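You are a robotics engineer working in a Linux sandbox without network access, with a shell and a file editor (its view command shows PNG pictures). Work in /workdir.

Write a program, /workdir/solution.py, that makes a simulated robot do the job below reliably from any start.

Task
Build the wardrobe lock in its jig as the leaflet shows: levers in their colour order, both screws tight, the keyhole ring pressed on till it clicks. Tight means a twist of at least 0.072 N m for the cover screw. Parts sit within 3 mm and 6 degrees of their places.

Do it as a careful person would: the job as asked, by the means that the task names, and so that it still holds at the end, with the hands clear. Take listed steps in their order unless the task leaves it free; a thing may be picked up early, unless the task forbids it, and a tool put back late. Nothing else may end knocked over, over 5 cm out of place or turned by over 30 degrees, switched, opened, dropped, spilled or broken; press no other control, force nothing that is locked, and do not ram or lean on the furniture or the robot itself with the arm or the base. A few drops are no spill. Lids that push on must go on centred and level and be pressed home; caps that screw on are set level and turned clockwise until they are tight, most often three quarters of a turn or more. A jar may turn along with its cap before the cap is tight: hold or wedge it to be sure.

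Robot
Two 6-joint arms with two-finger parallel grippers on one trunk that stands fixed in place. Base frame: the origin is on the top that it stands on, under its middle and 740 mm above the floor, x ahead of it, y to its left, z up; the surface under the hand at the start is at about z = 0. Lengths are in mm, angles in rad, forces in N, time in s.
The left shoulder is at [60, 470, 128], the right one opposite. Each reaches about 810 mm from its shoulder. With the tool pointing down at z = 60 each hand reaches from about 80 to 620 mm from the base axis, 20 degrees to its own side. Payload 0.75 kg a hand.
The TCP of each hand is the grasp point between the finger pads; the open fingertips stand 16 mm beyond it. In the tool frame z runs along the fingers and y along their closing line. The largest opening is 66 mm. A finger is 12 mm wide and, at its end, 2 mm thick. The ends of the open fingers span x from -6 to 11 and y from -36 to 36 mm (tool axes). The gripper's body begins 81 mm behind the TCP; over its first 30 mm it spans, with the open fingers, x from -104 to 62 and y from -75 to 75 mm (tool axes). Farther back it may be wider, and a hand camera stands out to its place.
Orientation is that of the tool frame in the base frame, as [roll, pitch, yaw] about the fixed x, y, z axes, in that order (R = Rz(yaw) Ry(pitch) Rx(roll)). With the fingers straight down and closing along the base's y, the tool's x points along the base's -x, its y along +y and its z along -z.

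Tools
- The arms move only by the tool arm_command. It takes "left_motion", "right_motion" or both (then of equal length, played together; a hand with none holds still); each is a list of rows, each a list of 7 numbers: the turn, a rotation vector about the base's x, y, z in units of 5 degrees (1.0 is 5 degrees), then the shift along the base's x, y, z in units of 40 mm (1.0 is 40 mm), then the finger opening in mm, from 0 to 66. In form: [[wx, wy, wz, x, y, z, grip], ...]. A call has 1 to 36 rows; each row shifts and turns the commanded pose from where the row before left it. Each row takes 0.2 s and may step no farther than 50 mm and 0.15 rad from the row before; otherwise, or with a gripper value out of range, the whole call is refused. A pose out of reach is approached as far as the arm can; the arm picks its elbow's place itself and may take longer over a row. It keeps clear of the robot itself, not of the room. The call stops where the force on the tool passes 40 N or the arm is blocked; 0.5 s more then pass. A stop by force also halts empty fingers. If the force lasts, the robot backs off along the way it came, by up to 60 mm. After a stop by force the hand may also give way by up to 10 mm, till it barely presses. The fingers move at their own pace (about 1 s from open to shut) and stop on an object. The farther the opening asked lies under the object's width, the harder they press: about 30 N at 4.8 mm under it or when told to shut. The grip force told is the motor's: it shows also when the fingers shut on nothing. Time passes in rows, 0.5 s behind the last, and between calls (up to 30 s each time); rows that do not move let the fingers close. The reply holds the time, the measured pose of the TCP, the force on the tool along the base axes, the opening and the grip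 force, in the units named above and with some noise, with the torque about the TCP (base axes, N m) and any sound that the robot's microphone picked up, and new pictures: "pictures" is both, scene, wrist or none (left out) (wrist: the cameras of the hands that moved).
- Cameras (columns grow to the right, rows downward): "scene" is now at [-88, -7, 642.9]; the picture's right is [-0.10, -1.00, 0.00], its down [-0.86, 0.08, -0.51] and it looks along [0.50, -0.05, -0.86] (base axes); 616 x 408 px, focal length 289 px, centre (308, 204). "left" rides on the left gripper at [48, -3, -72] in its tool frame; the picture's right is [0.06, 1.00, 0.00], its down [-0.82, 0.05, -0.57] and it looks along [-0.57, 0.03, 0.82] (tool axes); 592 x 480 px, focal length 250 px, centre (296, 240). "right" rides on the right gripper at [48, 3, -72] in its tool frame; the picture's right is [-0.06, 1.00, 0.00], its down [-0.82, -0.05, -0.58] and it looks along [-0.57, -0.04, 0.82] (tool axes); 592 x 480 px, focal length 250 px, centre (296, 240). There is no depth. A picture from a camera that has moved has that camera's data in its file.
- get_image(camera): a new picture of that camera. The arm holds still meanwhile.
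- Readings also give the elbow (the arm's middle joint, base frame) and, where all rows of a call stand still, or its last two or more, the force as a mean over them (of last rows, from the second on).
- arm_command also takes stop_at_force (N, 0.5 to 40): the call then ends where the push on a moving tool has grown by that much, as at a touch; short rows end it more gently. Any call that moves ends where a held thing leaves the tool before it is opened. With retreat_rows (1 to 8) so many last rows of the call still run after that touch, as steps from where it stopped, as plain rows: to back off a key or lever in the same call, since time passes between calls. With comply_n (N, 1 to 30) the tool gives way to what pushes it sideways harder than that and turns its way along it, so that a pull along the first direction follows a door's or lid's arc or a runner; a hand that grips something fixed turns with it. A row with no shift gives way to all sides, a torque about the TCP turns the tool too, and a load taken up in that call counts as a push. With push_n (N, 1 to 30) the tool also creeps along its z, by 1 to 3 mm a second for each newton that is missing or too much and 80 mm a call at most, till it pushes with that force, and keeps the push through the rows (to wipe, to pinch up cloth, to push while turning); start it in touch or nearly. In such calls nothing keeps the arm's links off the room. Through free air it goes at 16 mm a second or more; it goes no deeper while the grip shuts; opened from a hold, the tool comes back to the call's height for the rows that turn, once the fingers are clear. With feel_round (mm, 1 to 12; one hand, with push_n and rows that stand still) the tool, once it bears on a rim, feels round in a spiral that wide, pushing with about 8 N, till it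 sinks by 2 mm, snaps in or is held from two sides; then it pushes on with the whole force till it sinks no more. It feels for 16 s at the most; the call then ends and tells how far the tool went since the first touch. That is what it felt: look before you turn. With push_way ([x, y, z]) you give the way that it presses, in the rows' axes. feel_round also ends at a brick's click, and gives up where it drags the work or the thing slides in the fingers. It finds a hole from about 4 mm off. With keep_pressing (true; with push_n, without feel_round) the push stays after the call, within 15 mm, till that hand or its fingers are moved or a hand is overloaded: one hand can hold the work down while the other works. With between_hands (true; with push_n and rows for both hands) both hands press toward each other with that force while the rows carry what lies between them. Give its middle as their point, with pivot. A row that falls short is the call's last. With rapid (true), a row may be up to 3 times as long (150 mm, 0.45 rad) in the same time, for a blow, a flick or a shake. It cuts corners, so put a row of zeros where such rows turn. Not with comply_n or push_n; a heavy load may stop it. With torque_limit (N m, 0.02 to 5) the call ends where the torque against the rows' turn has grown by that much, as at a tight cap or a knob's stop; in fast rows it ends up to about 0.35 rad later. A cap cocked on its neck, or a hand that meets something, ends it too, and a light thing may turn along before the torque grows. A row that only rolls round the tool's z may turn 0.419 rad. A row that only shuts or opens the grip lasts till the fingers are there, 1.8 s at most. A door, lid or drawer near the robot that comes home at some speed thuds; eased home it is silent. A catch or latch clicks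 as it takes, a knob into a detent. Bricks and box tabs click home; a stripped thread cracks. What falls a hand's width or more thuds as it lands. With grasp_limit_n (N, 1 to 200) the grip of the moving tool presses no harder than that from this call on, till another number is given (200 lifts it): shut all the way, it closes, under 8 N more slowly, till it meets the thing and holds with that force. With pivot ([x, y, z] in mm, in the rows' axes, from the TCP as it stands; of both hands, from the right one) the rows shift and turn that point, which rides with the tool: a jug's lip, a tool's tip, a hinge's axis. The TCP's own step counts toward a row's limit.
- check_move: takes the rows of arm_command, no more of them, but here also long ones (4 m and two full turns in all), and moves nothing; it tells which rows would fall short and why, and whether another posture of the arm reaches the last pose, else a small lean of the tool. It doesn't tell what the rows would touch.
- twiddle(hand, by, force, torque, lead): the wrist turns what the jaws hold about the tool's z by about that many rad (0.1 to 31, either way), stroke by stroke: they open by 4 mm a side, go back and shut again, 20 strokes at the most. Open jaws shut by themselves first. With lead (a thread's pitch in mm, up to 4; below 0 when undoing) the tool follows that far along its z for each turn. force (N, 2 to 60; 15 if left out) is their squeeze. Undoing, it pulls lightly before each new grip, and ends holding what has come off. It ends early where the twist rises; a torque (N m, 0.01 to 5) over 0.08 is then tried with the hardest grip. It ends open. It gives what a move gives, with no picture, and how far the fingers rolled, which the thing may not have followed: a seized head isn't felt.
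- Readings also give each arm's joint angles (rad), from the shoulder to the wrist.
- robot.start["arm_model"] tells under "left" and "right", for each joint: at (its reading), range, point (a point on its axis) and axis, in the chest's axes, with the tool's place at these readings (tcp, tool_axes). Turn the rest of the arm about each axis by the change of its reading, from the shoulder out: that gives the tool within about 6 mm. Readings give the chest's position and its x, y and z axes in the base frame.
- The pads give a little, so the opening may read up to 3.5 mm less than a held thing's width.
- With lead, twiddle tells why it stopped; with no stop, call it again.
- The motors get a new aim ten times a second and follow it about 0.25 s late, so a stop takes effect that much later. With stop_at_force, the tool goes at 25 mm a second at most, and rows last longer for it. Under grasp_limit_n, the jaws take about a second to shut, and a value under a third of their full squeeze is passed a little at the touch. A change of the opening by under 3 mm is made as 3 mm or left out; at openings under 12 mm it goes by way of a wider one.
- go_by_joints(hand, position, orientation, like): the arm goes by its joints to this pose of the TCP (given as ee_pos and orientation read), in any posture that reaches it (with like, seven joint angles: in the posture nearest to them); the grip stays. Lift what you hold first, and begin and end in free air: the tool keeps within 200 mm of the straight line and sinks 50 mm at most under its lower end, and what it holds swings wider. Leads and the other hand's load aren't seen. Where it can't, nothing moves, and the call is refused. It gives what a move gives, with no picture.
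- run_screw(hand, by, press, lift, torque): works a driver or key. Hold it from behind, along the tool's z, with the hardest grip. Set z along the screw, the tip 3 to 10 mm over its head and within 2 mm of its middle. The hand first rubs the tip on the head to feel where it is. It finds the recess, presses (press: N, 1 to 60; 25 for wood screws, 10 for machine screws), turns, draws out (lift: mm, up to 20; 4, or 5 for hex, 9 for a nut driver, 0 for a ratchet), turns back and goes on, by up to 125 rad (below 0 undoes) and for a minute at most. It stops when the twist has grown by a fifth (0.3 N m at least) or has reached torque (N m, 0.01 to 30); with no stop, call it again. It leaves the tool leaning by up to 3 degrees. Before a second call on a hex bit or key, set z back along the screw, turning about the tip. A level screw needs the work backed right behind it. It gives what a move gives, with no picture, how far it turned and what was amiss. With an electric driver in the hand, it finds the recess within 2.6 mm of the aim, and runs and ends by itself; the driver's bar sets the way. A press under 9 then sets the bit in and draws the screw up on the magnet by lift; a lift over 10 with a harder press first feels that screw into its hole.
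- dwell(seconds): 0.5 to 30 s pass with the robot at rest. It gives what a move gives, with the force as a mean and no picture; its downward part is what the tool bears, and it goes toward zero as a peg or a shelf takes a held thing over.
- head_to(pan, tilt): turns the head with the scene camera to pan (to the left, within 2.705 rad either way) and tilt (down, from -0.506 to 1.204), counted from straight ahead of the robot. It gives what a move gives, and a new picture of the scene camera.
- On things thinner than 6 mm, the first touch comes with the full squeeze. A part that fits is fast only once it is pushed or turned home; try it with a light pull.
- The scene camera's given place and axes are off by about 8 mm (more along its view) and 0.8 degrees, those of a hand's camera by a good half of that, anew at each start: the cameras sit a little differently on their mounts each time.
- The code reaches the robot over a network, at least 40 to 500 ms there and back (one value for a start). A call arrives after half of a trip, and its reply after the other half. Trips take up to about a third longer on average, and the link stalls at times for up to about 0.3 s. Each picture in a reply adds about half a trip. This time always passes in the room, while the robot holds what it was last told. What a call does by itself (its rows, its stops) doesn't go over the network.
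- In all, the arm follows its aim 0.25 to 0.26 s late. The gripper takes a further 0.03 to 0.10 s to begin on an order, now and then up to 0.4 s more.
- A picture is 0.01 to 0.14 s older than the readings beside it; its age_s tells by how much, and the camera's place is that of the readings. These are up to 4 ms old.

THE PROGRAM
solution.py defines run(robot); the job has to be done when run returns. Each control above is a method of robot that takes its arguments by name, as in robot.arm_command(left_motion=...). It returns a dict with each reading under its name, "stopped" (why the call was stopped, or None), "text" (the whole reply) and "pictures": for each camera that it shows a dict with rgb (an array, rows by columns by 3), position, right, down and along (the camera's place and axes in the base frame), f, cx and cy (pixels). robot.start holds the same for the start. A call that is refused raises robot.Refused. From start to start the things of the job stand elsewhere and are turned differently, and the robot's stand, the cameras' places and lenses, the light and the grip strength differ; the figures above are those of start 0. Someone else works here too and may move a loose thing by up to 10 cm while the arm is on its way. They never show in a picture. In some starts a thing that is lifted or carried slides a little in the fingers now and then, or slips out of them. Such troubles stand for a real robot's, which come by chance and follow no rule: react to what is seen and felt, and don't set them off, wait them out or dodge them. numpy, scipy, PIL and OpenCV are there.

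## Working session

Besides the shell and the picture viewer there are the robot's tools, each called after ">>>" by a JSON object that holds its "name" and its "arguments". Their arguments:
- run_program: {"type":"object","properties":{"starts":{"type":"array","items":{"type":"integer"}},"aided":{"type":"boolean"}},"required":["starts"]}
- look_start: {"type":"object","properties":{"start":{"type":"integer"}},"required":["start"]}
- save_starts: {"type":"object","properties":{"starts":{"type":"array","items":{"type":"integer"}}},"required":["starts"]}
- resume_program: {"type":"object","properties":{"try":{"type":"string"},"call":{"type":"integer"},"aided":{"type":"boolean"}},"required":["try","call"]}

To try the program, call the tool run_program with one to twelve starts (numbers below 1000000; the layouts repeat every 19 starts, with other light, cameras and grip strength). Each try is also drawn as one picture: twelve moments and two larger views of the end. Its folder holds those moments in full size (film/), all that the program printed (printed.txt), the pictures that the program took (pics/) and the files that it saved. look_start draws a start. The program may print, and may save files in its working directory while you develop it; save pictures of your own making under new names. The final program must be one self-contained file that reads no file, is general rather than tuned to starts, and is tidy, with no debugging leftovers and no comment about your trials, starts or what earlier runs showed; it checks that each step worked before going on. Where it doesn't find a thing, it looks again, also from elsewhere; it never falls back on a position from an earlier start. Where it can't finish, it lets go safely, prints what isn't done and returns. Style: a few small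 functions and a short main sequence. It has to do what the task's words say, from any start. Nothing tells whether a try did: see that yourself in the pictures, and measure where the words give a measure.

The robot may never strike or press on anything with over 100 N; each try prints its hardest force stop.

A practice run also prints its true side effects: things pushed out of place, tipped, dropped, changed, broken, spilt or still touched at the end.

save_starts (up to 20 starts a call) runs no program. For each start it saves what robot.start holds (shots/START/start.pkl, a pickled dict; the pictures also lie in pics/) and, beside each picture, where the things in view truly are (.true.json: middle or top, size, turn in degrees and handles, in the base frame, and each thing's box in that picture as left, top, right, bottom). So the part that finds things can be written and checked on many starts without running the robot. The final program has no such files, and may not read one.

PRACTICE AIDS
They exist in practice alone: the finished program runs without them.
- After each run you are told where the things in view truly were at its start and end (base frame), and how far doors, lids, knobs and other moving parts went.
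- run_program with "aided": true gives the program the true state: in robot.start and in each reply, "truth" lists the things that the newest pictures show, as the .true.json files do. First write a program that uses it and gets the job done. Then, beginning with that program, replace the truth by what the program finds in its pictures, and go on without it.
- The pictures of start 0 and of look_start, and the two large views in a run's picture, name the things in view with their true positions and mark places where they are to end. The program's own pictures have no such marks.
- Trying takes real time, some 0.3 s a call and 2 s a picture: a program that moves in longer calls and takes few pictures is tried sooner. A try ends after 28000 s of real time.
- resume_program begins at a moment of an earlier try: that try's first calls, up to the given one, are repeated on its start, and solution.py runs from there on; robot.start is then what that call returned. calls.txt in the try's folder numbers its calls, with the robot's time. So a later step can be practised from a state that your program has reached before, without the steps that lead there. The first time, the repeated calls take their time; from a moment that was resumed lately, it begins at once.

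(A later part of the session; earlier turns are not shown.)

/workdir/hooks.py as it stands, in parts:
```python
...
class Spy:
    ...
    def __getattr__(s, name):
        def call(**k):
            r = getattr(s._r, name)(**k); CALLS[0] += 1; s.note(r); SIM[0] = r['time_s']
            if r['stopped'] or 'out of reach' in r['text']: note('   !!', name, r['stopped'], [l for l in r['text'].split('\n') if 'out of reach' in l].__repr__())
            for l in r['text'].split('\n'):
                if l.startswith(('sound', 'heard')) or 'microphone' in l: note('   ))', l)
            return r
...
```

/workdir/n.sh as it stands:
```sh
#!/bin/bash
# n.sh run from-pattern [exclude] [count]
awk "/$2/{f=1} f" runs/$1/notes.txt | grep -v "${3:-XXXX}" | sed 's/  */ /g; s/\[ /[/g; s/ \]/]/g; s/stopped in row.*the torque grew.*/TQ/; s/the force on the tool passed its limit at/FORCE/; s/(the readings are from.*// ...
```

```bash
cd /workdir && sed -i "s/SIM\[0\] = r\['time_s'\]/SIM[0] = r.get('time_s', SIM[0])/" hooks.py && sed -i 's/grep -v/grep -Ev/' n.sh && cat src/32_* src/35_* src/40_* src/45_* src/50_*
```

```text
def search_edges(view, shape, guesses, offsets, others=(), slack=1.5, keep=3):
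    """The poses, among the guesses shifted by the offsets, whose edges match the picture best."""
    field, found = view.edge_field(slack), []
    moves = offsets @ view.camera[:3, :3]
    for T in guesses:
        points, tangents = visible_edges(view, shape, T, others, cropped=False)
        thin = slice(None, None, len(points) // 120 + 1)
        seen = inv(view.camera) @ T
        p, t = apply(seen, points[thin]), tangents[thin] @ seen[:3, :3].T
        if len(p) < 6 or p[:, 2].min() < 20:
            continue
        way = t[:, :2] - p[:, :2] / p[:, 2:] * t[:, 2:]
        layer = np.round(np.arctan2(way[:, 0], -way[:, 1]) * 8 / np.pi).astype(int) % 8
        p = (p + moves[:, None]).astype("f4")
        pixels = (view.f * p[..., :2] / p[..., 2:] + view.centre + 0.5).astype(int)
        u, v = (pixels[..., k].clip(0, field.shape[2 - k] - 1) for k in (0, 1))
        score = field[layer, v, u].mean(1)
        for _ in range(keep):
            best = score.argmax()
            found.append((score[best], pose(offsets[best]) @ T))
            score[norm(offsets - offsets[best], axis=1) < 2 * slack * p[0, 0, 2] / view.f + 1] = -1
    return [T for _, T in sorted(found, key=lambda hit: -hit[0])[:keep]]


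def lattice(span, step, heights=(0,)):
    """Offsets within a level disc, at each of the heights."""
    line = np.arange(-(span // step), span // step + 0.5) * step
    grid = np.stack(np.meshgrid(line, line, heights), -1).reshape(-1, 3)
    return grid[norm(grid[:, :2], axis=1) <= span + step / 2]


def locate(views, shape, guesses, span, sigma, others=(), heights=(0,), keep=3):
    """Search round the guesses in the first view, then fit the best matches to all. Returns the best fit."""
    view = views[0]
    per_pixel = apply(inv(view.camera), guesses[0][:3, 3])[2] / view.f
    step = max(1.5 * per_pixel, span / 25)
    slack = min(4, max(1.5, round(step / max(per_pixel, 0.1))))
    matches = search_edges(view, shape, guesses, lattice(span, step, heights), others, slack, keep)
    reaches = (slack + len(views), slack + len(views) - 1, 2, 1.5, 1, 1, 0.7, 0.7)
    fits = [fit_edges(views, shape, T, sigma, others, reaches, pose(apply(T, shape.points.mean(0)))) for T in matches]
    return max(fits, key=lambda fit: fit.merit, default=Fit(guesses[0]))


# ---------------------------------------------------------------- the fingers

# Sections through a finger in the tool's frame: z, x from, x to, y from, y to (y from its pad).
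FINGER = np.array([(16, -1.6, 8.2, 0, 1.69), (-30, -18.65, 17.35, 4.77, 21.8),
                   (-46, -25.5, 27, 6.4, 25), (-60, -31.5, 23.5, 8, 24)])


def finger_corners(width):
    """Corners of the sections, by finger and section."""
    corners = np.array([[(x, y + width / 2, z) for x in (x0, x1) for y in (y0, y1)] for z, x0, x1, y0, y1 in FINGER])
    return np.array([corners, corners * (1, -1, 1)])


def finger_outline(width):
    """Points and tangents of the fingers' outline, as a shape gives them."""
    lines = []
    for tip, root in finger_corners(width)[:, :2]:
        lines += [[tip[0] + (tip[0] - root[0]) * k for k in (-0.04, -1.3)], [root[3], tip[3] + (root[3] - tip[3]) * 0.04]]
    ends = [sample_line(tip[[2, 0]] + (tip[[0, 2]] - tip[[2, 0]]) * 0.15, 0.9) for tip in finger_corners(width)[:, 0]]
    return (np.vstack(part) for part in zip(*[sample_line(line, 2) for line in lines], *ends))


def find_mount(picture, mount, width):
    """Correct the camera's pose in the tool's frame by the fingers' outline in its picture."""
    view = View(picture, mount)
    points, tangents = finger_outline(width)
    grey = np.log(cv2.GaussianBlur(view.rgb.astype("f4").mean(2), (0, 0), 1.5) + 0.3 * view.level)
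    dx, dy = cv2.Sobel(grey, cv2.CV_32F, 1, 0), cv2.Sobel(grey, cv2.CV_32F, 0, 1)
    pixels = view.project(points)
    normals = unit(view.project(points + tangents) - pixels)[:, ::-1] * (1, -1)
    middles = view.project(finger_corners(width)[:, :2].mean((1, 2)))[(points[:, 1] < 0).astype(int)]
    normals *= np.sign(((pixels - middles) * normals).sum(1))[:, None]
    moves = lattice(14, 1, np.arange(-14, 15))
    pixels = view.project(points[::2] + moves[:, None])
    brighter = view.sample(dx, pixels) * normals[::2, 0] + view.sample(dy, pixels) * normals[::2, 1]
    T = pose(moves[np.tanh(brighter).mean(1).argmax()])
    outline = SimpleNamespace(edges=lambda eye: (points, tangents), hides=lambda p, eye: np.zeros(len(p), bool))
    fit = fit_edges([view], outline, T, spread(4, 4, 0.4, 0.4), reaches=(4, 3, 2, 2, 1.5, 1, 1, 0.8, 0.8))
    return inv(fit.T) @ mount, fit.score


def mask_fingers(view, tool, width):
    for finger in apply(tool, finger_corners(width)):
        for piece in zip(finger, finger[1:]):
            cv2.fillConvexPoly(view.free, cv2.convexHull(np.int32(view.project(np.vstack(piece)).round())), 0)
    view.free = cv2.erode(view.free, np.ones((7, 7)))


def finger_points(width):
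    """Points all through the lowest 28 mm of both fingers."""
    z, a, b = (v.reshape(-1, 1) for v in np.meshgrid([0, 2, 4, 7, 10, 14, 20, 28], np.linspace(0, 1, 7), [0, 0.5, 1]))
    z, x0, x1, y0, y1 = (FINGER[0] + (FINGER[1] - FINGER[0]) * z / 46).T
    points = np.c_[x0 + (x1 - x0) * a[:, 0], width / 2 + y0 + (y1 - y0) * b[:, 0], z]
    return np.vstack([points, points * (1, -1, 1)])


# ---------------------------------------------------------------- kinematics

TIP = np.array([3.3, 0.0, 16.0])
DOWN = turn("y", 180)


def spin_z(a):
    c, s = np.cos(a), np.sin(a)
    return np.array([[c, -s, 0], [s, c, 0], [0, 0, 1]])


def spin_y(a):
    c, s = np.cos(a), np.sin(a)
    return np.array([[c, 0, s], [0, 1, 0], [-s, 0, c]])


class Chain:
    """An arm's six joints: waist, shoulder, elbow and a spherical wrist."""

    def __init__(self, start, hand):
        model = start["arm_model"][hand]
        points = np.array(model["point"]) + start["chest position"]
        self.shoulder, elbow, wrist = points[1], points[3], points[5]
        self.sense = np.sign(model["axis"][0][2])
        self.upper, self.fore = norm(elbow - self.shoulder), norm(wrist - elbow)
        self.hand = norm(np.array(model["tcp"]) + start["chest position"] - wrist)
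        upper = elbow - self.shoulder
        out = np.cross(model["axis"][1], (0, 0, 1))
        self.crank = np.arctan2(upper @ out, upper[2]) - model["at"][1]

    def frames(self, q):
        """The joints' places and axes, and the tool's pose."""
        s = self.sense
        waist = spin_z(s * q[0])
        elbow = self.shoulder + waist @ spin_y(q[1] + self.crank)[:, 2] * self.upper
        fore = waist @ spin_y(q[1] + q[2])
        wrist = elbow + fore[:, 2] * self.fore
        rolled = fore @ spin_z(s * q[3])
        R = rolled @ spin_y(q[4]) @ spin_z(s * q[5])
        places = np.array([self.shoulder, self.shoulder, elbow, wrist, wrist, wrist])
        axes = np.array([(0, 0, s), waist[:, 1], waist[:, 1], s * fore[:, 2], rolled[:, 1], s * R[:, 2]])
        return places, axes, pose(wrist + R[:, 2] * self.hand, R)

    def tool(self, q):
        return self.frames(q)[2]

    def joints(self, T, roll=0.0):
        """The elbow-up joint angles for a tool pose, with the last one nearest to roll."""
        d = T[:3, 3] - T[:3, 2] * self.hand - self.shoulder
        bearing, reach, a, b = np.arctan2(d[1], d[0]), norm(d), self.upper, self.fore
        bend = np.arccos(np.clip((reach ** 2 - a ** 2 - b ** 2) / (2 * a * b), -1, 1))
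        lean = np.arctan2(norm(d[:2]), d[2]) - np.arctan2(b * np.sin(bend), a + b * np.cos(bend))
        W = (spin_z(bearing) @ spin_y(lean + bend)).T @ T[:3, :3]
        s = self.sense
        last = s * np.arctan2(W[2, 1], -W[2, 0])
        return np.array([s * bearing, lean - self.crank, bend + self.crank, s * np.arctan2(W[1, 2], W[0, 2]),
                         np.arccos(np.clip(W[2, 2], -1, 1)), roll + (last - roll + np.pi) % (2 * np.pi) - np.pi])


# ---------------------------------------------------------------- the arms

LOW = np.array([-0.9, -0.3, 0.5, -1.4, 0.3, -2.93])
HIGH = np.array([2.3, 1.12, 2.9, 1.4, 2.05, 2.93])
WIND_UP = np.array([0.012, 0.02, 0, 0.015, 0, 0.015])  # loads the joints that hardly turn on the way down
SLACK = np.array([0.005, 0.028, 0.018, 0.008, 0.011, 0.008])  # what friction swallows when a joint turns back
STIFFNESS = np.array([150, 260, 300, 57, 85, 50])  # N m / rad
OPEN = 66


class Unfinished(Exception):
    """The job cannot be taken further."""


class Slipped(Exception):
    """A held thing has left the fingers. The arguments are the arm and the thing's last pose."""


def within_reach(q):
    return bool((q > LOW).all() and (q < HIGH).all())


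def raised(T, z):
    return shift(z=z) @ T


class Arm:
    """One arm. Joint angles are as the motors read them; poses are true ones, once calibrated."""

    def __init__(self, robot, hand):
        self.robot, self.hand, self.reply, self.clicked = robot, hand, robot.start, False
        self.chain, self.offsets, self.opening = Chain(robot.start, hand), np.zeros(6), OPEN
        self.back = np.ones(6)  # the way that each joint would turn to undo the last descent
        self.held = None  # the pose of the held thing in the tool's frame
        self.aim, self.picture = self.read, robot.start["pictures"][hand]
        self.mount = inv(self.tool) @ View(self.picture).camera
        self.home = self.joints(shift(380, -420 * self.chain.sense, 230) @ DOWN)

    @property
    def read(self):
        R = Rotation.from_euler("xyz", self.reply[self.hand + "_orientation"]).as_matrix()
        return self.chain.joints(pose(self.reply[self.hand + "_ee_pos"], R))

    @property
    def tool(self):
        return self.tool_at(self.read)

    @property
    def width(self):
        return self.reply[self.hand + "_width"]

    @property
    def twist(self):
        """The torque against a clockwise turn of the hand."""
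        return -self.chain.tool(self.read)[:3, 2] @ self.reply[self.hand + "_wrist_torque"]

    def tool_at(self, q):
        return self.chain.tool(q + self.offsets)

    def joints(self, T):
        return self.chain.joints(T) - self.offsets

    def rows(self, q, count=None):
        """Rows that take the aim to the joint angles q."""
        def steps(n):
            poses = [self.chain.tool(between) for between in np.linspace(self.aim, q, n + 1)]
            return np.array([np.r_[to_twist(b @ inv(a))[3:] / rad(5), (b - a)[:3, 3] / 40]
                             for a, b in zip(poses, poses[1:])])
        longest = norm(steps(6).reshape(6, 2, 3), axis=2).max(0)
        rows = steps(max(count or 1, int(6 * (longest / (1.55, 0.9)).max()) + 1))
        self.aim = np.array(q)
        return [[*row, self.opening] for row in rows.tolist()]

    def rest(self, count=1):
        return [[0.0] * 6 + [self.opening]] * count

    def send(self, rows, **options):
        """Play the rows. False if they were cut short; the aim is then where the arm stands."""
        for first in range(0, len(rows), 36):
            self.reply = self.robot.arm_command(**{self.hand + "_motion": rows[first:first + 36]}, **options)
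            self.clicked |= any("heard" in line and ("snap" in line or "click" in line) for line in self.reply["text"].split("\n"))
            if self.reply["stopped"] or "out of reach" in self.reply["text"]:
                self.aim = self.read
                if self.held is not None and "left the tool" in self.reply["text"]:
                    last, self.held = self.tool @ self.held, None
                    raise Slipped(self, last)
                return False
        return True

    def grip(self, opening):
        self.opening = float(np.clip(opening, 0, OPEN))
        self.send(self.rest(2))

    def look(self):
        self.picture = self.robot.get_image(camera=self.hand)["pictures"][self.hand]
        return self.view()

    def view(self):
        view = View(self.picture, self.tool @ self.mount)
        view.arm, view.tool = self, self.tool
        mask_fingers(view, view.tool, self.width)
        return view

    def descent(self, T, rise):
        """Rows that come down on T from above, with every joint loaded the way it will go on."""
        top, middle, end = (self.joints(raised(T, z)) for z in (rise, 0.55 * rise, 0))
        self.back = np.where(middle > end - 1e-6, 1, -1)
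        return self.rows(top + WIND_UP * self.back, 2) + self.rest() + self.rows(middle, 2) + self.rows(end, 4)

    def settle(self, T, points=(TIP,), tolerance=0.6, rise=32):
        """Come down on T again and again until the points (in the tool's frame) are on their places."""
        for attempt in range(6):
            if not self.send(self.descent(T, rise)):
                return False
            miss = apply(self.tool, points) - apply(T, points)
            aside = norm(miss[:, :2], axis=1).max()
            if aside < tolerance * (1 + 0.15 * attempt) and -4 < miss[0, 2] < 6 or attempt and aside > 6:
                break
            self.aim += (self.read - self.aim) * max(1 / (attempt + 1.3), 0.4)
        note('  settle', attempt + 1, miss[0])  #D
        self.aim = self.read
        return aside < 6

    def circle(self, radius):
        """Rows that swing the fingertips once round a circle by the wrist alone."""
        start, middle = self.aim, self.aim + SLACK * self.back * (0, 0, 0, 0.5, 0.5, 0)
        turns = [np.array([0, 0, 0, a, b, 0]) / self.chain.hand for a, b in arc(0, 0, radius)[::2]]
        return sum((self.rows(middle + turned) for turned in turns), []) + self.rows(start)

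    def lower(self, T, free=0, search=False):
        """Go straight down to T's height, stepwise from free mm above it, or until the hand is held up.

        With search, a hand that is held up circles ever wider for a way in. Returns the height that is left.
        """
        left, stalls = self.tool[2, 3] - T[2, 3], 0
        trace = [left]  #D
        while left > 0.8 and stalls < (7 if search else 3):
            step = max(left - free, np.clip(left, 1.6, 2.5)) if not stalls else 2 if stalls < 3 else 0.8
            rows = self.rows(self.joints(raised(self.tool_at(self.aim), -step)), int(step / 4) + 1)
            if not self.send(rows + (self.circle(0.7 * stalls) if search and stalls > 1 else [])):
                return self.tool[2, 3] - T[2, 3]
            before, left = left, self.tool[2, 3] - T[2, 3]
            stalls, free = 0 if before - left > 1 else stalls + 1, np.inf
            trace.append(left)  #D
        note('   down', trace)  #D
        return left

    def load(self, force, point=TIP):
        """The lead of the aim that makes the point (in the tool's frame) bear straight down with that force."""
        places, axes, tool = self.chain.frames(self.read + self.offsets)
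        return (np.cross(apply(tool, point) - places, (0, 0, -force / 1000)) * axes).sum(1) / STIFFNESS

    def spin(self, opening, by):
        """Move the fingers, then turn the hand briskly clockwise by that many rad."""
        self.grip(opening)
        row = [*(self.chain.tool(self.aim)[:3, 2] * by / 16 / rad(5)).tolist(), 0, 0, 0, self.opening]
        self.aim[5] += by * self.chain.sense
        self.send([row] * 16, rapid=True)

    def rolling(self, by, point):
        """Rows that turn the hand clockwise by that many rad, about the line from the wrist to the point."""
        axis, count = unit(np.add(point, (0, 0, self.chain.hand))), int(abs(by) / 0.135) + 1
        step = pose(point) @ from_twist(np.r_[0, 0, 0, axis * by / count]) @ inv(pose(point))
        return sum((self.rows(self.joints(self.tool_at(self.aim) @ step)) for _ in range(count)), [])

    def slack(self, share):
        """The lead of the aim that takes up so much of the joints' friction on the way up."""
        way = np.tanh((self.joints(raised(self.tool, 10)) - self.read) / 0.003)
        return share * SLACK * way + (1 - way ** 2) * (self.aim - self.read)

    def rest_on_friction(self):
        """Stop pulling downward, so that a jolt does not let the hand sink."""
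        self.send(self.rows(self.read + self.slack(0.5)))

    def lift(self, height=32):
        """Go straight up, taking up the joints' slack first."""
        tool, lead, rows = self.tool, self.slack(1), []
        for z in np.linspace(0, height, 5):
            rows += self.rows(np.clip(self.joints(raised(tool, z)) + lead, LOW - 0.1, HIGH + 0.08))
        return self.send(rows)


# ---------------------------------------------------------------- the bench and the ways over it

TRAVEL_HEIGHT = 90
JIG_TOP = 12
APPROACH, RELEASE = 9, 4  # how much wider than a part the fingers open to take it and to let it go
RELAY = 8  # the cost of setting a part down on its way
# Balls round the hand in the tool's frame: x, y, z, radius.
BODY = np.array([(-86, 0, -99, 24), (-86, 0, -125, 24), (-50, 0, -110, 28), (46, 0, -80, 20), (0, 0, -112, 32),
                 (0, 58, -99, 22), (0, -58, -99, 22), (0, 0, -150, 40), (0, 0, -200, 45),
                 (0, 35, -50, 26), (0, -35, -50, 26), (3, 30, 5, 10), (3, -30, 5, 10)])


class Bench:
    """What is known of the workplace."""

    def __init__(self, robot):
        self.robot, self.arms = robot, [Arm(robot, hand) for hand in ("right", "left")]
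        self.jig, self.dice = np.eye(4), np.random.default_rng(0)
        self.views, self.lock_views = [], []  # the latest of the table, and of the lock as it should be
        self.built = {}  # the parts in the lock, with their poses in the jig's frame
        self.origins = {}  # where each thing lay, and how it was held, when it was first taken
        self.leaflets = np.array([(1e4, 0.0)])  # points along the feet of the leaflets, which lean back

    def solids(self, jig=None):
        """The shapes and poses of the jig and of the parts in it."""
        jig = self.jig if jig is None else jig
        return [(JIG, jig)] + [(part.shape, jig @ T) for part, T in self.built.items()]

    def before_leaflets(self, spots):
        nearest = np.abs(self.leaflets[:, 1] - spots[..., 1:2].astype("f4")).argmin(-1)
        return spots[..., 0] < self.leaflets[nearest, 0] + 5

    def room(self, arm, q):
        """How far the arm stays from the leaflets, the mast, its own stand and the things on the table."""
        places, _, tool = arm.chain.frames(q + arm.offsets)
        x, y, z = np.vstack([apply(tool, BODY[:, :3]), np.linspace(places[3], places[2], 4)]).T
        radius = np.r_[BODY[:, 3], [40] * 4]
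        ahead = (self.leaflets[:, :1] + 0.35 * z - x).clip(0) * 0.94
        leaflet = np.sqrt(ahead ** 2 + (self.leaflets[:, 1:] - y) ** 2 + (z - 270).clip(0) ** 2).min(0)
        mast = np.hypot(x, y) - np.where(z < 75, 45, 25)
        stand = np.maximum(np.hypot(x - places[0, 0], y - places[0, 1]) - 100, z - 170)
        table = np.where(np.r_[BODY[:, 2] < -60, [True] * 4], z - np.where(x < self.jig[0, 3] - 70, 11, 22), 1e3)
        return (np.min([leaflet, mast, stand, table], 0) - radius).min()

    def aloft(self, arm, q):
        """Joint angles over q with the fingertips at the height of travel."""
        tool = arm.tool_at(q)
        tool = raised(tool, max(0, TRAVEL_HEIGHT - apply(tool, TIP)[2]))
        inward = unit((arm.chain.shoulder - tool[:3, 3]) * (1, 1, 0))
        for step in (0, 10, -10, 20, -20, 35, -35, 50, -50):
            if within_reach(above := arm.joints(pose(step * inward) @ tool)):
                return above
        return np.clip(arm.joints(tool), LOW, HIGH)

    def way(self, arm, q):
        """Joint waypoints to q at the height of travel, round the leaflets and the mast."""
        start, end = self.aloft(arm, arm.aim), self.aloft(arm, q)
        inner = arm.joints(shift(270, -200 * arm.chain.sense, 170) @ DOWN)
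        middle = self.aloft(arm, (start + end) / 2)
        corners = [np.r_[inner[:5], roll] for roll in (start[5], end[5])]
        enough = min(25, self.room(arm, start) - 3, self.room(arm, end) - 3)
        for via in ([middle], corners[:1], corners[1:], corners):
            way = [start, *via, end]
            if all(self.room(arm, between) > enough for a, b in zip(way, way[1:]) for between in np.linspace(a, b, 9)):
                break
        return way

    def clear(self, but=None):
        """Send the arms home, all but one."""
        for arm in self.arms:
            if arm is not but and np.abs(arm.aim - arm.home).max() > 0.15:
                arm.send(sum((arm.rows(q) for q in self.way(arm, arm.home)), []))

    def go(self, arm, T):
        """Travel to T and come down on it. False if the move was cut short."""
        self.clear(but=arm)
        top = arm.joints(raised(T, 32))
        near = norm(arm.tool[:2, 3] - T[:2, 3]) < 12 and np.abs(top - arm.aim)[3:].max() < 0.25
        rows = sum((arm.rows(q) for q in ([] if near else self.way(arm, top))), [])
        if not arm.send(rows + arm.descent(T, 32) + arm.rest()):
            return False
        arm.aim = arm.read
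        return True

    def view_from(self, arm, T):
        arm.opening = OPEN
        self.go(arm, T)
        return arm.look()

    def view_again(self, before):
        """A view from where an earlier one was taken, which marks what has changed."""
        before.arm.opening = OPEN
        self.go(before.arm, before.tool)
        before.arm.settle(before.tool, tolerance=2)
        view = before.arm.look()
        view.compare(before)
        note(' again', before.index, view.fresh.sum())  #D
        return view

    def strain(self, arm, T, rise=32):
        """A cost for working at T: infinite if the arm cannot, high if it is cramped there."""
        low, high = arm.joints(T), arm.joints(raised(T, rise))
        if not (within_reach(low) and within_reach(high)):
            return np.inf
        room = self.room(arm, low)
        stretch = max(0, 0.95 - high[2]) ** 2 * 8 + max(0, -0.1 - high[1]) * 6 + 0.03 * low[5] ** 2
        return np.inf if room < 0 else stretch + 6 * np.exp(-room / 10)

    def viewpoints(self, arm, target, distance):
        """Tool poses that show the target clear of the fingers, each with a cost."""
        ray = arm.mount[:3, :3] @ unit(np.array([0, -0.42, 1]))
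        for yaw in range(-180, 180, 15):
            for pitch in (-25, -11, 5, 20, 35):
                T = turn("z", yaw) @ turn("y", -pitch) @ DOWN
                T[:3, 3] = target - T[:3, :3] @ (arm.mount[:3, 3] + ray * distance)
                if apply(T, TIP)[2] > 54 and np.isfinite(cost := self.strain(arm, T)):
                    yield cost + 4 * (1 + T[2, :3] @ ray), T
```

```bash
cd /workdir && cat src/55_* src/60_* src/65_*
```

```text
# ---------------------------------------------------------------- getting to know the bench

def read_scene(bench):
    """Find the jig's middle and the leaflets' feet in a picture from the head."""
    for pan, tilt in ((0, 1.0), (0.3, 0.9), (-0.3, 1.1)):
        view = View(bench.robot.head_to(pan=pan, tilt=tilt)["pictures"]["scene"])
        grid = np.stack(np.meshgrid(np.arange(0, 720, 3), np.arange(-480, 480, 3), [0], indexing="ij"), -1)[:, :, 0]
        warmth = view.sample(view.tint, view.project(grid))[..., 0]
        near = (grid[..., 0] < 450) & (np.abs(grid[..., 1]) < 300)
        warmth -= np.percentile(warmth[near], 60)
        blue = cv2.blur(-warmth.clip(-1, 0), (53, 31)) * near
        if blue.max() > 0.4:
            middle = grid[blue > 0.95 * blue.max()].mean(0)
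            pale = (warmth < -0.22) & (grid[..., 0] > middle[0] + 110)
            pale = cv2.morphologyEx(pale.astype("u1"), cv2.MORPH_CLOSE, np.ones((3, 3)))
            pale = cv2.morphologyEx(pale, cv2.MORPH_OPEN, np.ones((9, 51)))
            feet = grid[pale.argmax(0), np.arange(grid.shape[1]), :2][pale.any(0)]
            bench.leaflets = np.vstack([bench.leaflets, feet[::4]])
            return shift(*middle[:2], JIG_TOP)
    raise Unfinished("the jig was not found")


def adjust(bench, sightings, guess):
    """Fit the jig's pose and each arm's joint offsets and camera mount to the sightings of the jig."""
    about = pose(TIP)
    sigma = np.r_[spread(30, 0.3, 0.05, 8), np.tile(np.r_[0.015, 0.012, 0.012, [0.04] * 3, spread(0.3, 0.3, 0.2, 0.2)], 2)]

    def assume(x):
        x = x * sigma
        bench.jig = guess @ from_twist(x[:6])
        for arm, own in zip(bench.arms, x[6:].reshape(2, 12)):
            arm.offsets, arm.mount = own[:6], about @ from_twist(own[6:]) @ inv(about) @ arm.mount_by_fingers

    def misfit(x):
        assume(x)
        return np.concatenate([weight @ to_twist(inv(bench.jig) @ arm.tool_at(q) @ arm.mount @ seen)
                               for arm, q, seen, weight in sightings] + [x])

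    assume(least_squares(misfit, np.zeros(len(sigma)), loss="soft_l1", f_scale=2, ftol=1e-3).x)


def sight_jig(bench, view, first):
    """The jig's fit in the view. An arm's first sighting is sought widely."""
    fit = locate([view], JIG, [bench.jig @ turn("z", a) for a in (-2, 0, 2)], 16, spread(8, 8, 3, 3), heights=(-6, 0, 6))
    if first:
        turned = [bench.jig @ turn("z", a) for a in range(0, 360, 5)]
        fit = locate([view], JIG, turned, 60, spread(12, 12, 5, 5), keep=6)
    for _ in range(3 if first else int(fit.score < 0.7)):
        leaning = [fit.T @ turn("x", a) @ turn("y", b) for a in (-4, 0, 4) for b in (-4, 0, 4)]
        fit = max(fit, locate([view], JIG, leaning, 16, spread(8, 8, 3, 3), heights=(-8, 0, 8)), key=lambda f: f.score)
    return fit


def calibrate(bench):
    """Look at the jig from several sides with each hand. This places the jig and corrects the arms."""
    rough = bench.jig = read_scene(bench)
    sightings, guess = [], None
    for arm in bench.arms:
        arm.mount_by_fingers = arm.mount
    for arm in bench.arms:
        nominal, mounts, taken, good = arm.mount, [], [], 0
        choices = [c for d in (185, 230) for c in bench.viewpoints(arm, bench.jig[:3, 3], d) if c[0] < 2.5]
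        while good < 6:
            if len(taken) == 12 or not choices:
                raise Unfinished(f"the {arm.hand} hand's camera could not make out the jig")
            def novelty(choice):
                q = arm.joints(choice[1])
                return min([norm((q - other) * (3, 2, 2, 2.5, 2.5, 1)) for other in taken], default=0) - 0.4 * choice[0]
            bench.go(arm, max(choices, key=novelty)[1])
            taken.append(arm.read)
            arm.look()
            mounts.append(find_mount(arm.picture, nominal, arm.width))
            arm.mount = arm.mount_by_fingers = max(mounts, key=lambda mount: mount[1])[0]
            view = arm.view()
            fit = sight_jig(bench, view, first=good == 0)
            if fit.score > 0.58 and fit.count > 100:
                covariance = inv(fit.information + 1e-3 * np.eye(6)) + np.diag(spread(0.15, 0.15, 0.05, 0.05) ** 2)
                sightings.append((arm, arm.read, inv(view.camera) @ fit.T, np.linalg.cholesky(inv(covariance)).T))
                guess = shift(*fit.T[:2, 3], JIG_TOP) @ turn("z", yaw_of(fit.T)) if guess is None else guess
                adjust(bench, sightings, guess)
                good += 1
    bench.leaflets += (bench.jig - rough)[:2, 3].clip(-20, 20)


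def survey(bench, distance=300):
    """Take pictures until the whole table in front of the robot has been seen."""
    spots = np.stack(np.meshgrid(np.arange(-40, 560, 20), np.arange(-500, 370, 20), [0]), -1).reshape(-1, 3)
    spots = spots[bench.before_leaflets(spots) & (norm(spots, axis=1) > 70) & (norm(spots - bench.arms[0].chain.shoulder, axis=1) > 190)]
    bench.views = []
    for arm in bench.arms:
        bench.clear(but=arm)
        arm.grip(OPEN)
        own = spots[spots[:, 1] * arm.chain.sense < 15]
        probe, choices = arm.view(), []
        for target in own[bench.dice.choice(len(own), 14)]:
            for cost, T in sorted(bench.viewpoints(arm, target, distance), key=lambda choice: choice[0])[:12]:
                probe.camera = T @ arm.mount
                seen = probe.sees(own) & (norm(own - probe.eye, axis=1) < 1.3 * min(distance, probe.eye[2]))
                choices.append((seen, T))
        unseen = np.ones(len(own), bool)
        for _ in range(8):
            seen, T = max(choices, key=lambda choice: (choice[0] & unseen).sum())
            if (seen & unseen).sum() < 3:
                break
            bench.views.append(bench.view_from(arm, T))
            unseen &= ~seen
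    return bench.views


# ---------------------------------------------------------------- finding the parts

TABLE = np.stack(np.meshgrid(np.arange(-100, 620, 2), np.arange(-600, 420, 2), [0]), -1)[:, :, 0]


def painted_spots(view, part, allowed):
    """Allowed places that show a patch of the part's paint and size, the best first: score, place and yaw.

    The patch has to lie amid bare wood or, if the part has fallen, to be new.
    """
    spots = TABLE + (0, 0, np.mean(part.levels) + apply(part.rests[0], part.middle)[2])
    pixels = view.project(spots)
    like = view.likeness(part.paint, spots).astype("f4")
    known = view.sample(view.free, pixels, cv2.INTER_NEAREST) * allowed
    other = np.where(known, (norm(view.sample(view.contrast, pixels)[..., :2], axis=2) / 0.25).clip(0, 1), 0.3)
    if part.fallen:
        like, other = (like + 0.1) * view.sample(cv2.erode(view.fresh, np.ones((3, 3))), pixels), 0 * other
    line = np.arange(-(part.size[0] // 4) - 7, part.size[0] // 4 + 8) * 2
    cells, scores = np.stack(np.meshgrid(line, line, [0]), -1)[:, :, 0], []
    for yaw in range(0, 180, 10 if part.size[0] > 50 else 30):
        outside = norm((np.abs(apply(turn("z", -yaw), cells))[..., :2] + 3 - np.array(part.size) / 2).clip(0), axis=2) - 3
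        patch, band = outside < 0, (outside > 4) & (outside < 10)
        scores.append(cv2.filter2D(like, -1, patch / patch.sum()) * (1 - 0.8 * cv2.filter2D(other.astype("f4"), -1, band / band.sum())) ** 2)
    score = np.max(scores, 0)
    if part.shape is SCREW and not part.fallen:
        score = 0.4 * score + view.sample(view.specks, pixels)
    score = score * allowed * np.minimum(1, 330 / norm(spots - view.eye, axis=2)) ** 2
    peaks = (score > 0.005) & (score == cv2.dilate(score, np.ones((9, 9))))
    return sorted(zip(score[peaks], spots[peaks], np.argmax(scores, 0)[peaks] * 180 / len(scores)), key=lambda spot: -spot[0])


def judge(views, part, fit):
    """Add to a fit how sure it is to be the part, from its edges and its paint."""
    patch, fit.belief = apply(fit.T, part.patch), 0.0
    for view in views:
        if (shown := view.sees(patch)).sum() > 2:
            paint = view.likeness(part.paint, patch[None])[0, shown].mean()
            tint = np.median(view.sample(view.contrast, view.project(patch[None]))[0, shown], 0)
            nearest = min(LEVERS, key=lambda lever: norm((tint - lever[2]) * (1, 1, 0.6)))[0]
            if "lever" not in part.name or nearest in part.name:
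                fit.belief = max(fit.belief, fit.score * min(1, paint / 0.35, fit.count / 40) ** 0.5 * np.mean(shown) ** 0.2)
    return fit


def recognise(views, part, spot, yaw, solids=()):
    """The part's best fit with its paint about the spot and its length about the yaw, either way round."""
    sigma = spread(3, 2, 1, 8) if part.round and not part.fallen else spread(4, 4, 3, 3)
    large, fits = part.size[0] > 50, []
    span = 40 if large and part.fallen else 4 + 0.2 * part.size[0] + 8 * part.fallen
    for rest in part.rests:
        middle = apply(rest, part.middle)
        yaws = [0] if part.round and abs(rest[2, 2]) > 0.999 else np.arange(0, 360, 15 if part.round else 5)
        yaws = [a for a in yaws if part.fallen or not large or abs((a - yaw + 90) % 180 - 90) < 23]
        for level in part.levels:
            place = pose(views[0].on_plane(views[0].project(spot), level + middle[2]))
            guesses = [place @ turn("z", a) @ pose(-middle) @ rest for a in yaws]
            fits.append(locate(views, part.shape, guesses, span, sigma))

    def leant(fit):
        about = pose(part.middle)
        while part.leans:
            other = locate(views, part.shape, [fit.T @ about @ lean @ inv(about) for lean in part.leans], 5, sigma, (), (-4, 0, 4), 4)
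            if other.merit < fit.merit + 0.01:
                break
            fit = other
        if part.fallen:
            fit = fit_edges(views, part.shape, fit.T, sigma, solids, (1.5, 1, 0.7), fit.T @ about)
        return judge(views, part, fit)
    return max(map(leant, sorted(fits, key=lambda fit: -fit.merit)[:1 + 4 * part.fallen]), key=lambda fit: fit.belief * fit.merit)


def candidates(part, views, allowed):
    """Fits of the part at the likeliest places in the views, the most convincing first."""
    spots = sorted(((*spot, view) for view in views for spot in painted_spots(view, part, allowed)), key=lambda s: -s[0])
    doubtful = []
    for score, spot, yaw, view in spots[:30]:
        fit = recognise([view], part, spot, yaw)
        if fit.belief > part.plain + 0.18:
            yield fit
        else:
            doubtful.append((fit.belief ** 3 * score, fit))
    yield from (fit for _, fit in sorted(doubtful, key=lambda pair: -pair[0]))


def look_at(bench, arm, spot):
    """Two close views of the spot, from above and then from aside."""
    choices, views = list(bench.viewpoints(arm, spot, 150)), []

    def cost(choice):
        ray = unit(apply(choice[1], arm.mount[:3, 3]) - spot)
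        apart = min([norm(ray - unit(view.eye - spot)) for view in views] + [0.55])
        return choice[0] - 4 * apart + 0.1 * norm(arm.joints(choice[1]) - arm.aim)
    while choices and len(views) < 2:
        views.append(bench.view_from(arm, min(choices, key=cost)[1]))
    return views


def inspect(bench, views, part, spot, allowed):
    """The part's best fit about the spot."""
    best = judge([], part, Fit(pose(spot)))
    near = allowed & (norm((TABLE - spot)[..., :2], axis=2) < (25 if part.fallen else 45))
    spots = painted_spots(views[0], part, near)[:3 - part.fallen] if views else []
    for score, place, yaw in spots:
        if score > 0.5 * spots[0][0] and best.belief < part.plain + 0.18 * (not part.fallen):
            best = max(best, recognise(views, part, place, yaw, bench.solids()), key=lambda fit: fit.belief)
    note('inspect', part.name, part.fallen, best.belief, 'tilt', tilt_of(best.T), err(part, best.T), true(part) * part.fallen)  #D
    return best


def open_table(bench, bar=(91, 53)):
    """The cells of the table where loose things may lie, bar those that are so near the jig's middle."""
    barred = (np.abs(apply(inv(bench.jig), TABLE))[..., :2] < bar).all(2)
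    on_stand = norm((TABLE - bench.arms[0].chain.shoulder)[..., :2], axis=2) < 110
    return bench.before_leaflets(TABLE) & (norm(TABLE, axis=2) > 55) & ~barred & ~on_stand


def search_after(bench, part, last):
    """Fits of a part that has left the hand: where it last was, then wherever something has changed."""
    spot = np.minimum(apply(last, part.middle), (1e4, 1e4, 25))
    views = look_at(bench, handiest(bench, part, last), spot)
    if views:
        fit = locate(views, part.shape, [last], 10, spread(4, 4, 5, 5), bench.solids(), (0, -5))
        note('refit', part.name, judge(views, part, fit).belief, err(part, fit.T), true(part))  #D
        yield judge(views, part, fit)
    nearest = sorted(bench.views, key=lambda view: norm(view.on_plane(view.centre - (0, 100), 0) - spot))[:4]
    on_jig = norm(spot - bench.jig[:3, 3]) < 110
    for before in bench.lock_views + nearest if on_jig else nearest + bench.lock_views:
        allowed = open_table(bench, (60, 38) if bench.built and before in nearest else (0, 0))
        view = bench.view_again(before)
        for score, place, _ in painted_spots(view, tumbled(part), allowed)[:2]:
            note('  change', score, place)  #D
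            if score > 0.12:
                if norm((place - spot)[:2]) > 25:
                    spot, views = place, look_at(bench, handiest(bench, part, pose(place)), place)
                yield inspect(bench, [*views, view] if before in nearest else [view, *views], tumbled(part), place, allowed)


def search(bench, part, last):
    """Fits of the part: where it last was or where the survey shows it, then where new surveys do."""
    if last is not None:
        yield from search_after(bench, part, last)
    for attempt in range(last is not None, 4):
        allowed, tried = open_table(bench, (60, 38)) if attempt else open_table(bench), []
        for guess in candidates(part, survey(bench, 330 - 30 * attempt) if attempt else bench.views, allowed):
            spot = apply(guess.T, part.middle)
            if all(norm(spot - other) > 25 for other in tried):
                tried.append(spot)
                views = look_at(bench, handiest(bench, part, guess.T), spot)
                for kind in [part] + [tumbled(part)] * (attempt > 1):
                    yield inspect(bench, views, kind, spot, allowed)
            if len(tried) > attempt + 1:
                break


def find(bench, part, last=None, mistaken=()):
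    """The pose of a loose part, other than the mistaken ones."""
    for fit in search(bench, part, last):
        ruled_out = [*mistaken, *(T for shape, T in bench.solids() if shape is part.shape)]
        if fit.belief > part.plain and all(norm(apply(fit.T - T, part.middle)) > 5 for T in ruled_out):
            return fit.T
    raise Unfinished(f"the {part.name} was not found")


# ---------------------------------------------------------------- choosing a grasp

def grasp_pose(part, yaw, pitch):
    """The tool's pose in the part's frame, turned about the part's axis and pitched about the closing line."""
    return pose(part.grip) @ turn("z", yaw) @ turn("y", pitch) @ DOWN @ pose((0, 0, part.depth) - TIP)


def grasps(part, T):
    """The ways to grip the part as it lies, each with a cost."""
    if part is DRIVER:
        return [(grasp_pose(part, roll, pitch), (roll / 18) ** 2 + ((pitch - 79) / 18) ** 2)
                for roll in (0, -12, 12, -24, 24) for pitch in range(71, 120, 8)]
    if not part.round:
        return [(pose(aside) @ grasp_pose(part, yaw, pitch), (pitch / 25) ** 2 + 1.5 * (yaw > 0) * (part.width == 19))
                for aside in [(0, 0, 0), *part.holds] for yaw in (0, 180) for pitch in (0, -8, 8, -16, 16, -24, 24, -32, 32)]
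    if tilt_of(T) < 30:
        part = replace(part, depth=1.2) if part.shape is SCREW else part
        return [(grasp_pose(part, yaw, pitch), (pitch / 25) ** 2) for yaw in range(0, 360, 15) for pitch in (0, -10, 10, -20, 20, -30, 30)]
    if tilt_of(T) > 150:
        return [(grasp_pose(part, yaw, pitch), 0) for yaw in range(0, 360, 15) for pitch in (-150, 150)]
    up = np.degrees(np.arctan2(T[2, 1], T[2, 0]))
    return [(grasp_pose(part, up + roll + 180 * (side < 0), side * pitch), (roll / 20) ** 2 + min(4, ((pitch - 42) / 15) ** 2) + 0.8 * (side < 0))
            for roll in (0, -12, 12, -24, 24) for side in (1, -1) for pitch in range(30, 91, 5)]


def clash(tool, part, solids, play):
    """How much higher the tool has to stay for the fingers, opened by play, to clear the solids."""
    points = apply(tool, np.vstack([finger_points(part.width + more) for more in (1.5, play)]))
    return max(0, *(shape.depth(apply(inv(T), points)) for shape, T in solids))


def seats(bench, part):
    return [bench.jig @ part.seat @ turn("z", yaw) for yaw in (range(0, 360, 15) if part.round else [0])]


def placing(bench, arm, part, grasp):
    """The cheapest way to seat the part that is held so: cost and the tool's pose."""
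    if part is DRIVER:
        return 0 if arm is bench.arms[0] else np.inf, None
    best = np.inf, None
    for seat in seats(bench, part) if norm(apply(grasp, TIP) - part.grip) < part.depth + 7 else ():
        tool = seat @ grasp
        cost = bench.strain(arm, tool, 32 + part.entry)
        if cost < best[0]:
            cost += 0.3 * clash(tool, part, bench.solids(), RELEASE)
            best = min(best, (cost, tool), key=lambda pair: pair[0])
    return best


def plans(bench, part, T, failed=(), relay=RELAY):
    """The ways to take the part from T to its seat, cheapest first: cost, arm and grasp."""
    found, known = [], {}
    for arm in bench.arms:
        for grasp, cost in grasps(part, T):
            tool = T @ grasp
            cost += bench.strain(arm, tool, 55)
            if np.isfinite(cost):
                cost += 0.5 * clash(tool, part, bench.solids() + [(TRAYS, bench.jig)], APPROACH)
                cost += sum(2 * np.exp(-norm(to_twist(inv(other) @ tool) / spread(30, 30, 15, 15)) ** 2) for other in failed)
                key = arm, round(grasp[2, 0], 2) if part.round else grasp.tobytes()
                if key not in known:
                    known[key] = placing(bench, arm, part, grasp)[0]
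                found.append((cost + min(known[key], relay), arm, grasp))
    return sorted(found, key=lambda plan: plan[0])


def handiest(bench, part, T):
    """The arm that is best placed to take the part."""
    ways = plans(bench, part, T)
    return ways[0][1] if ways else min(bench.arms, key=lambda arm: norm(arm.chain.shoulder - T[:3, 3]))
```

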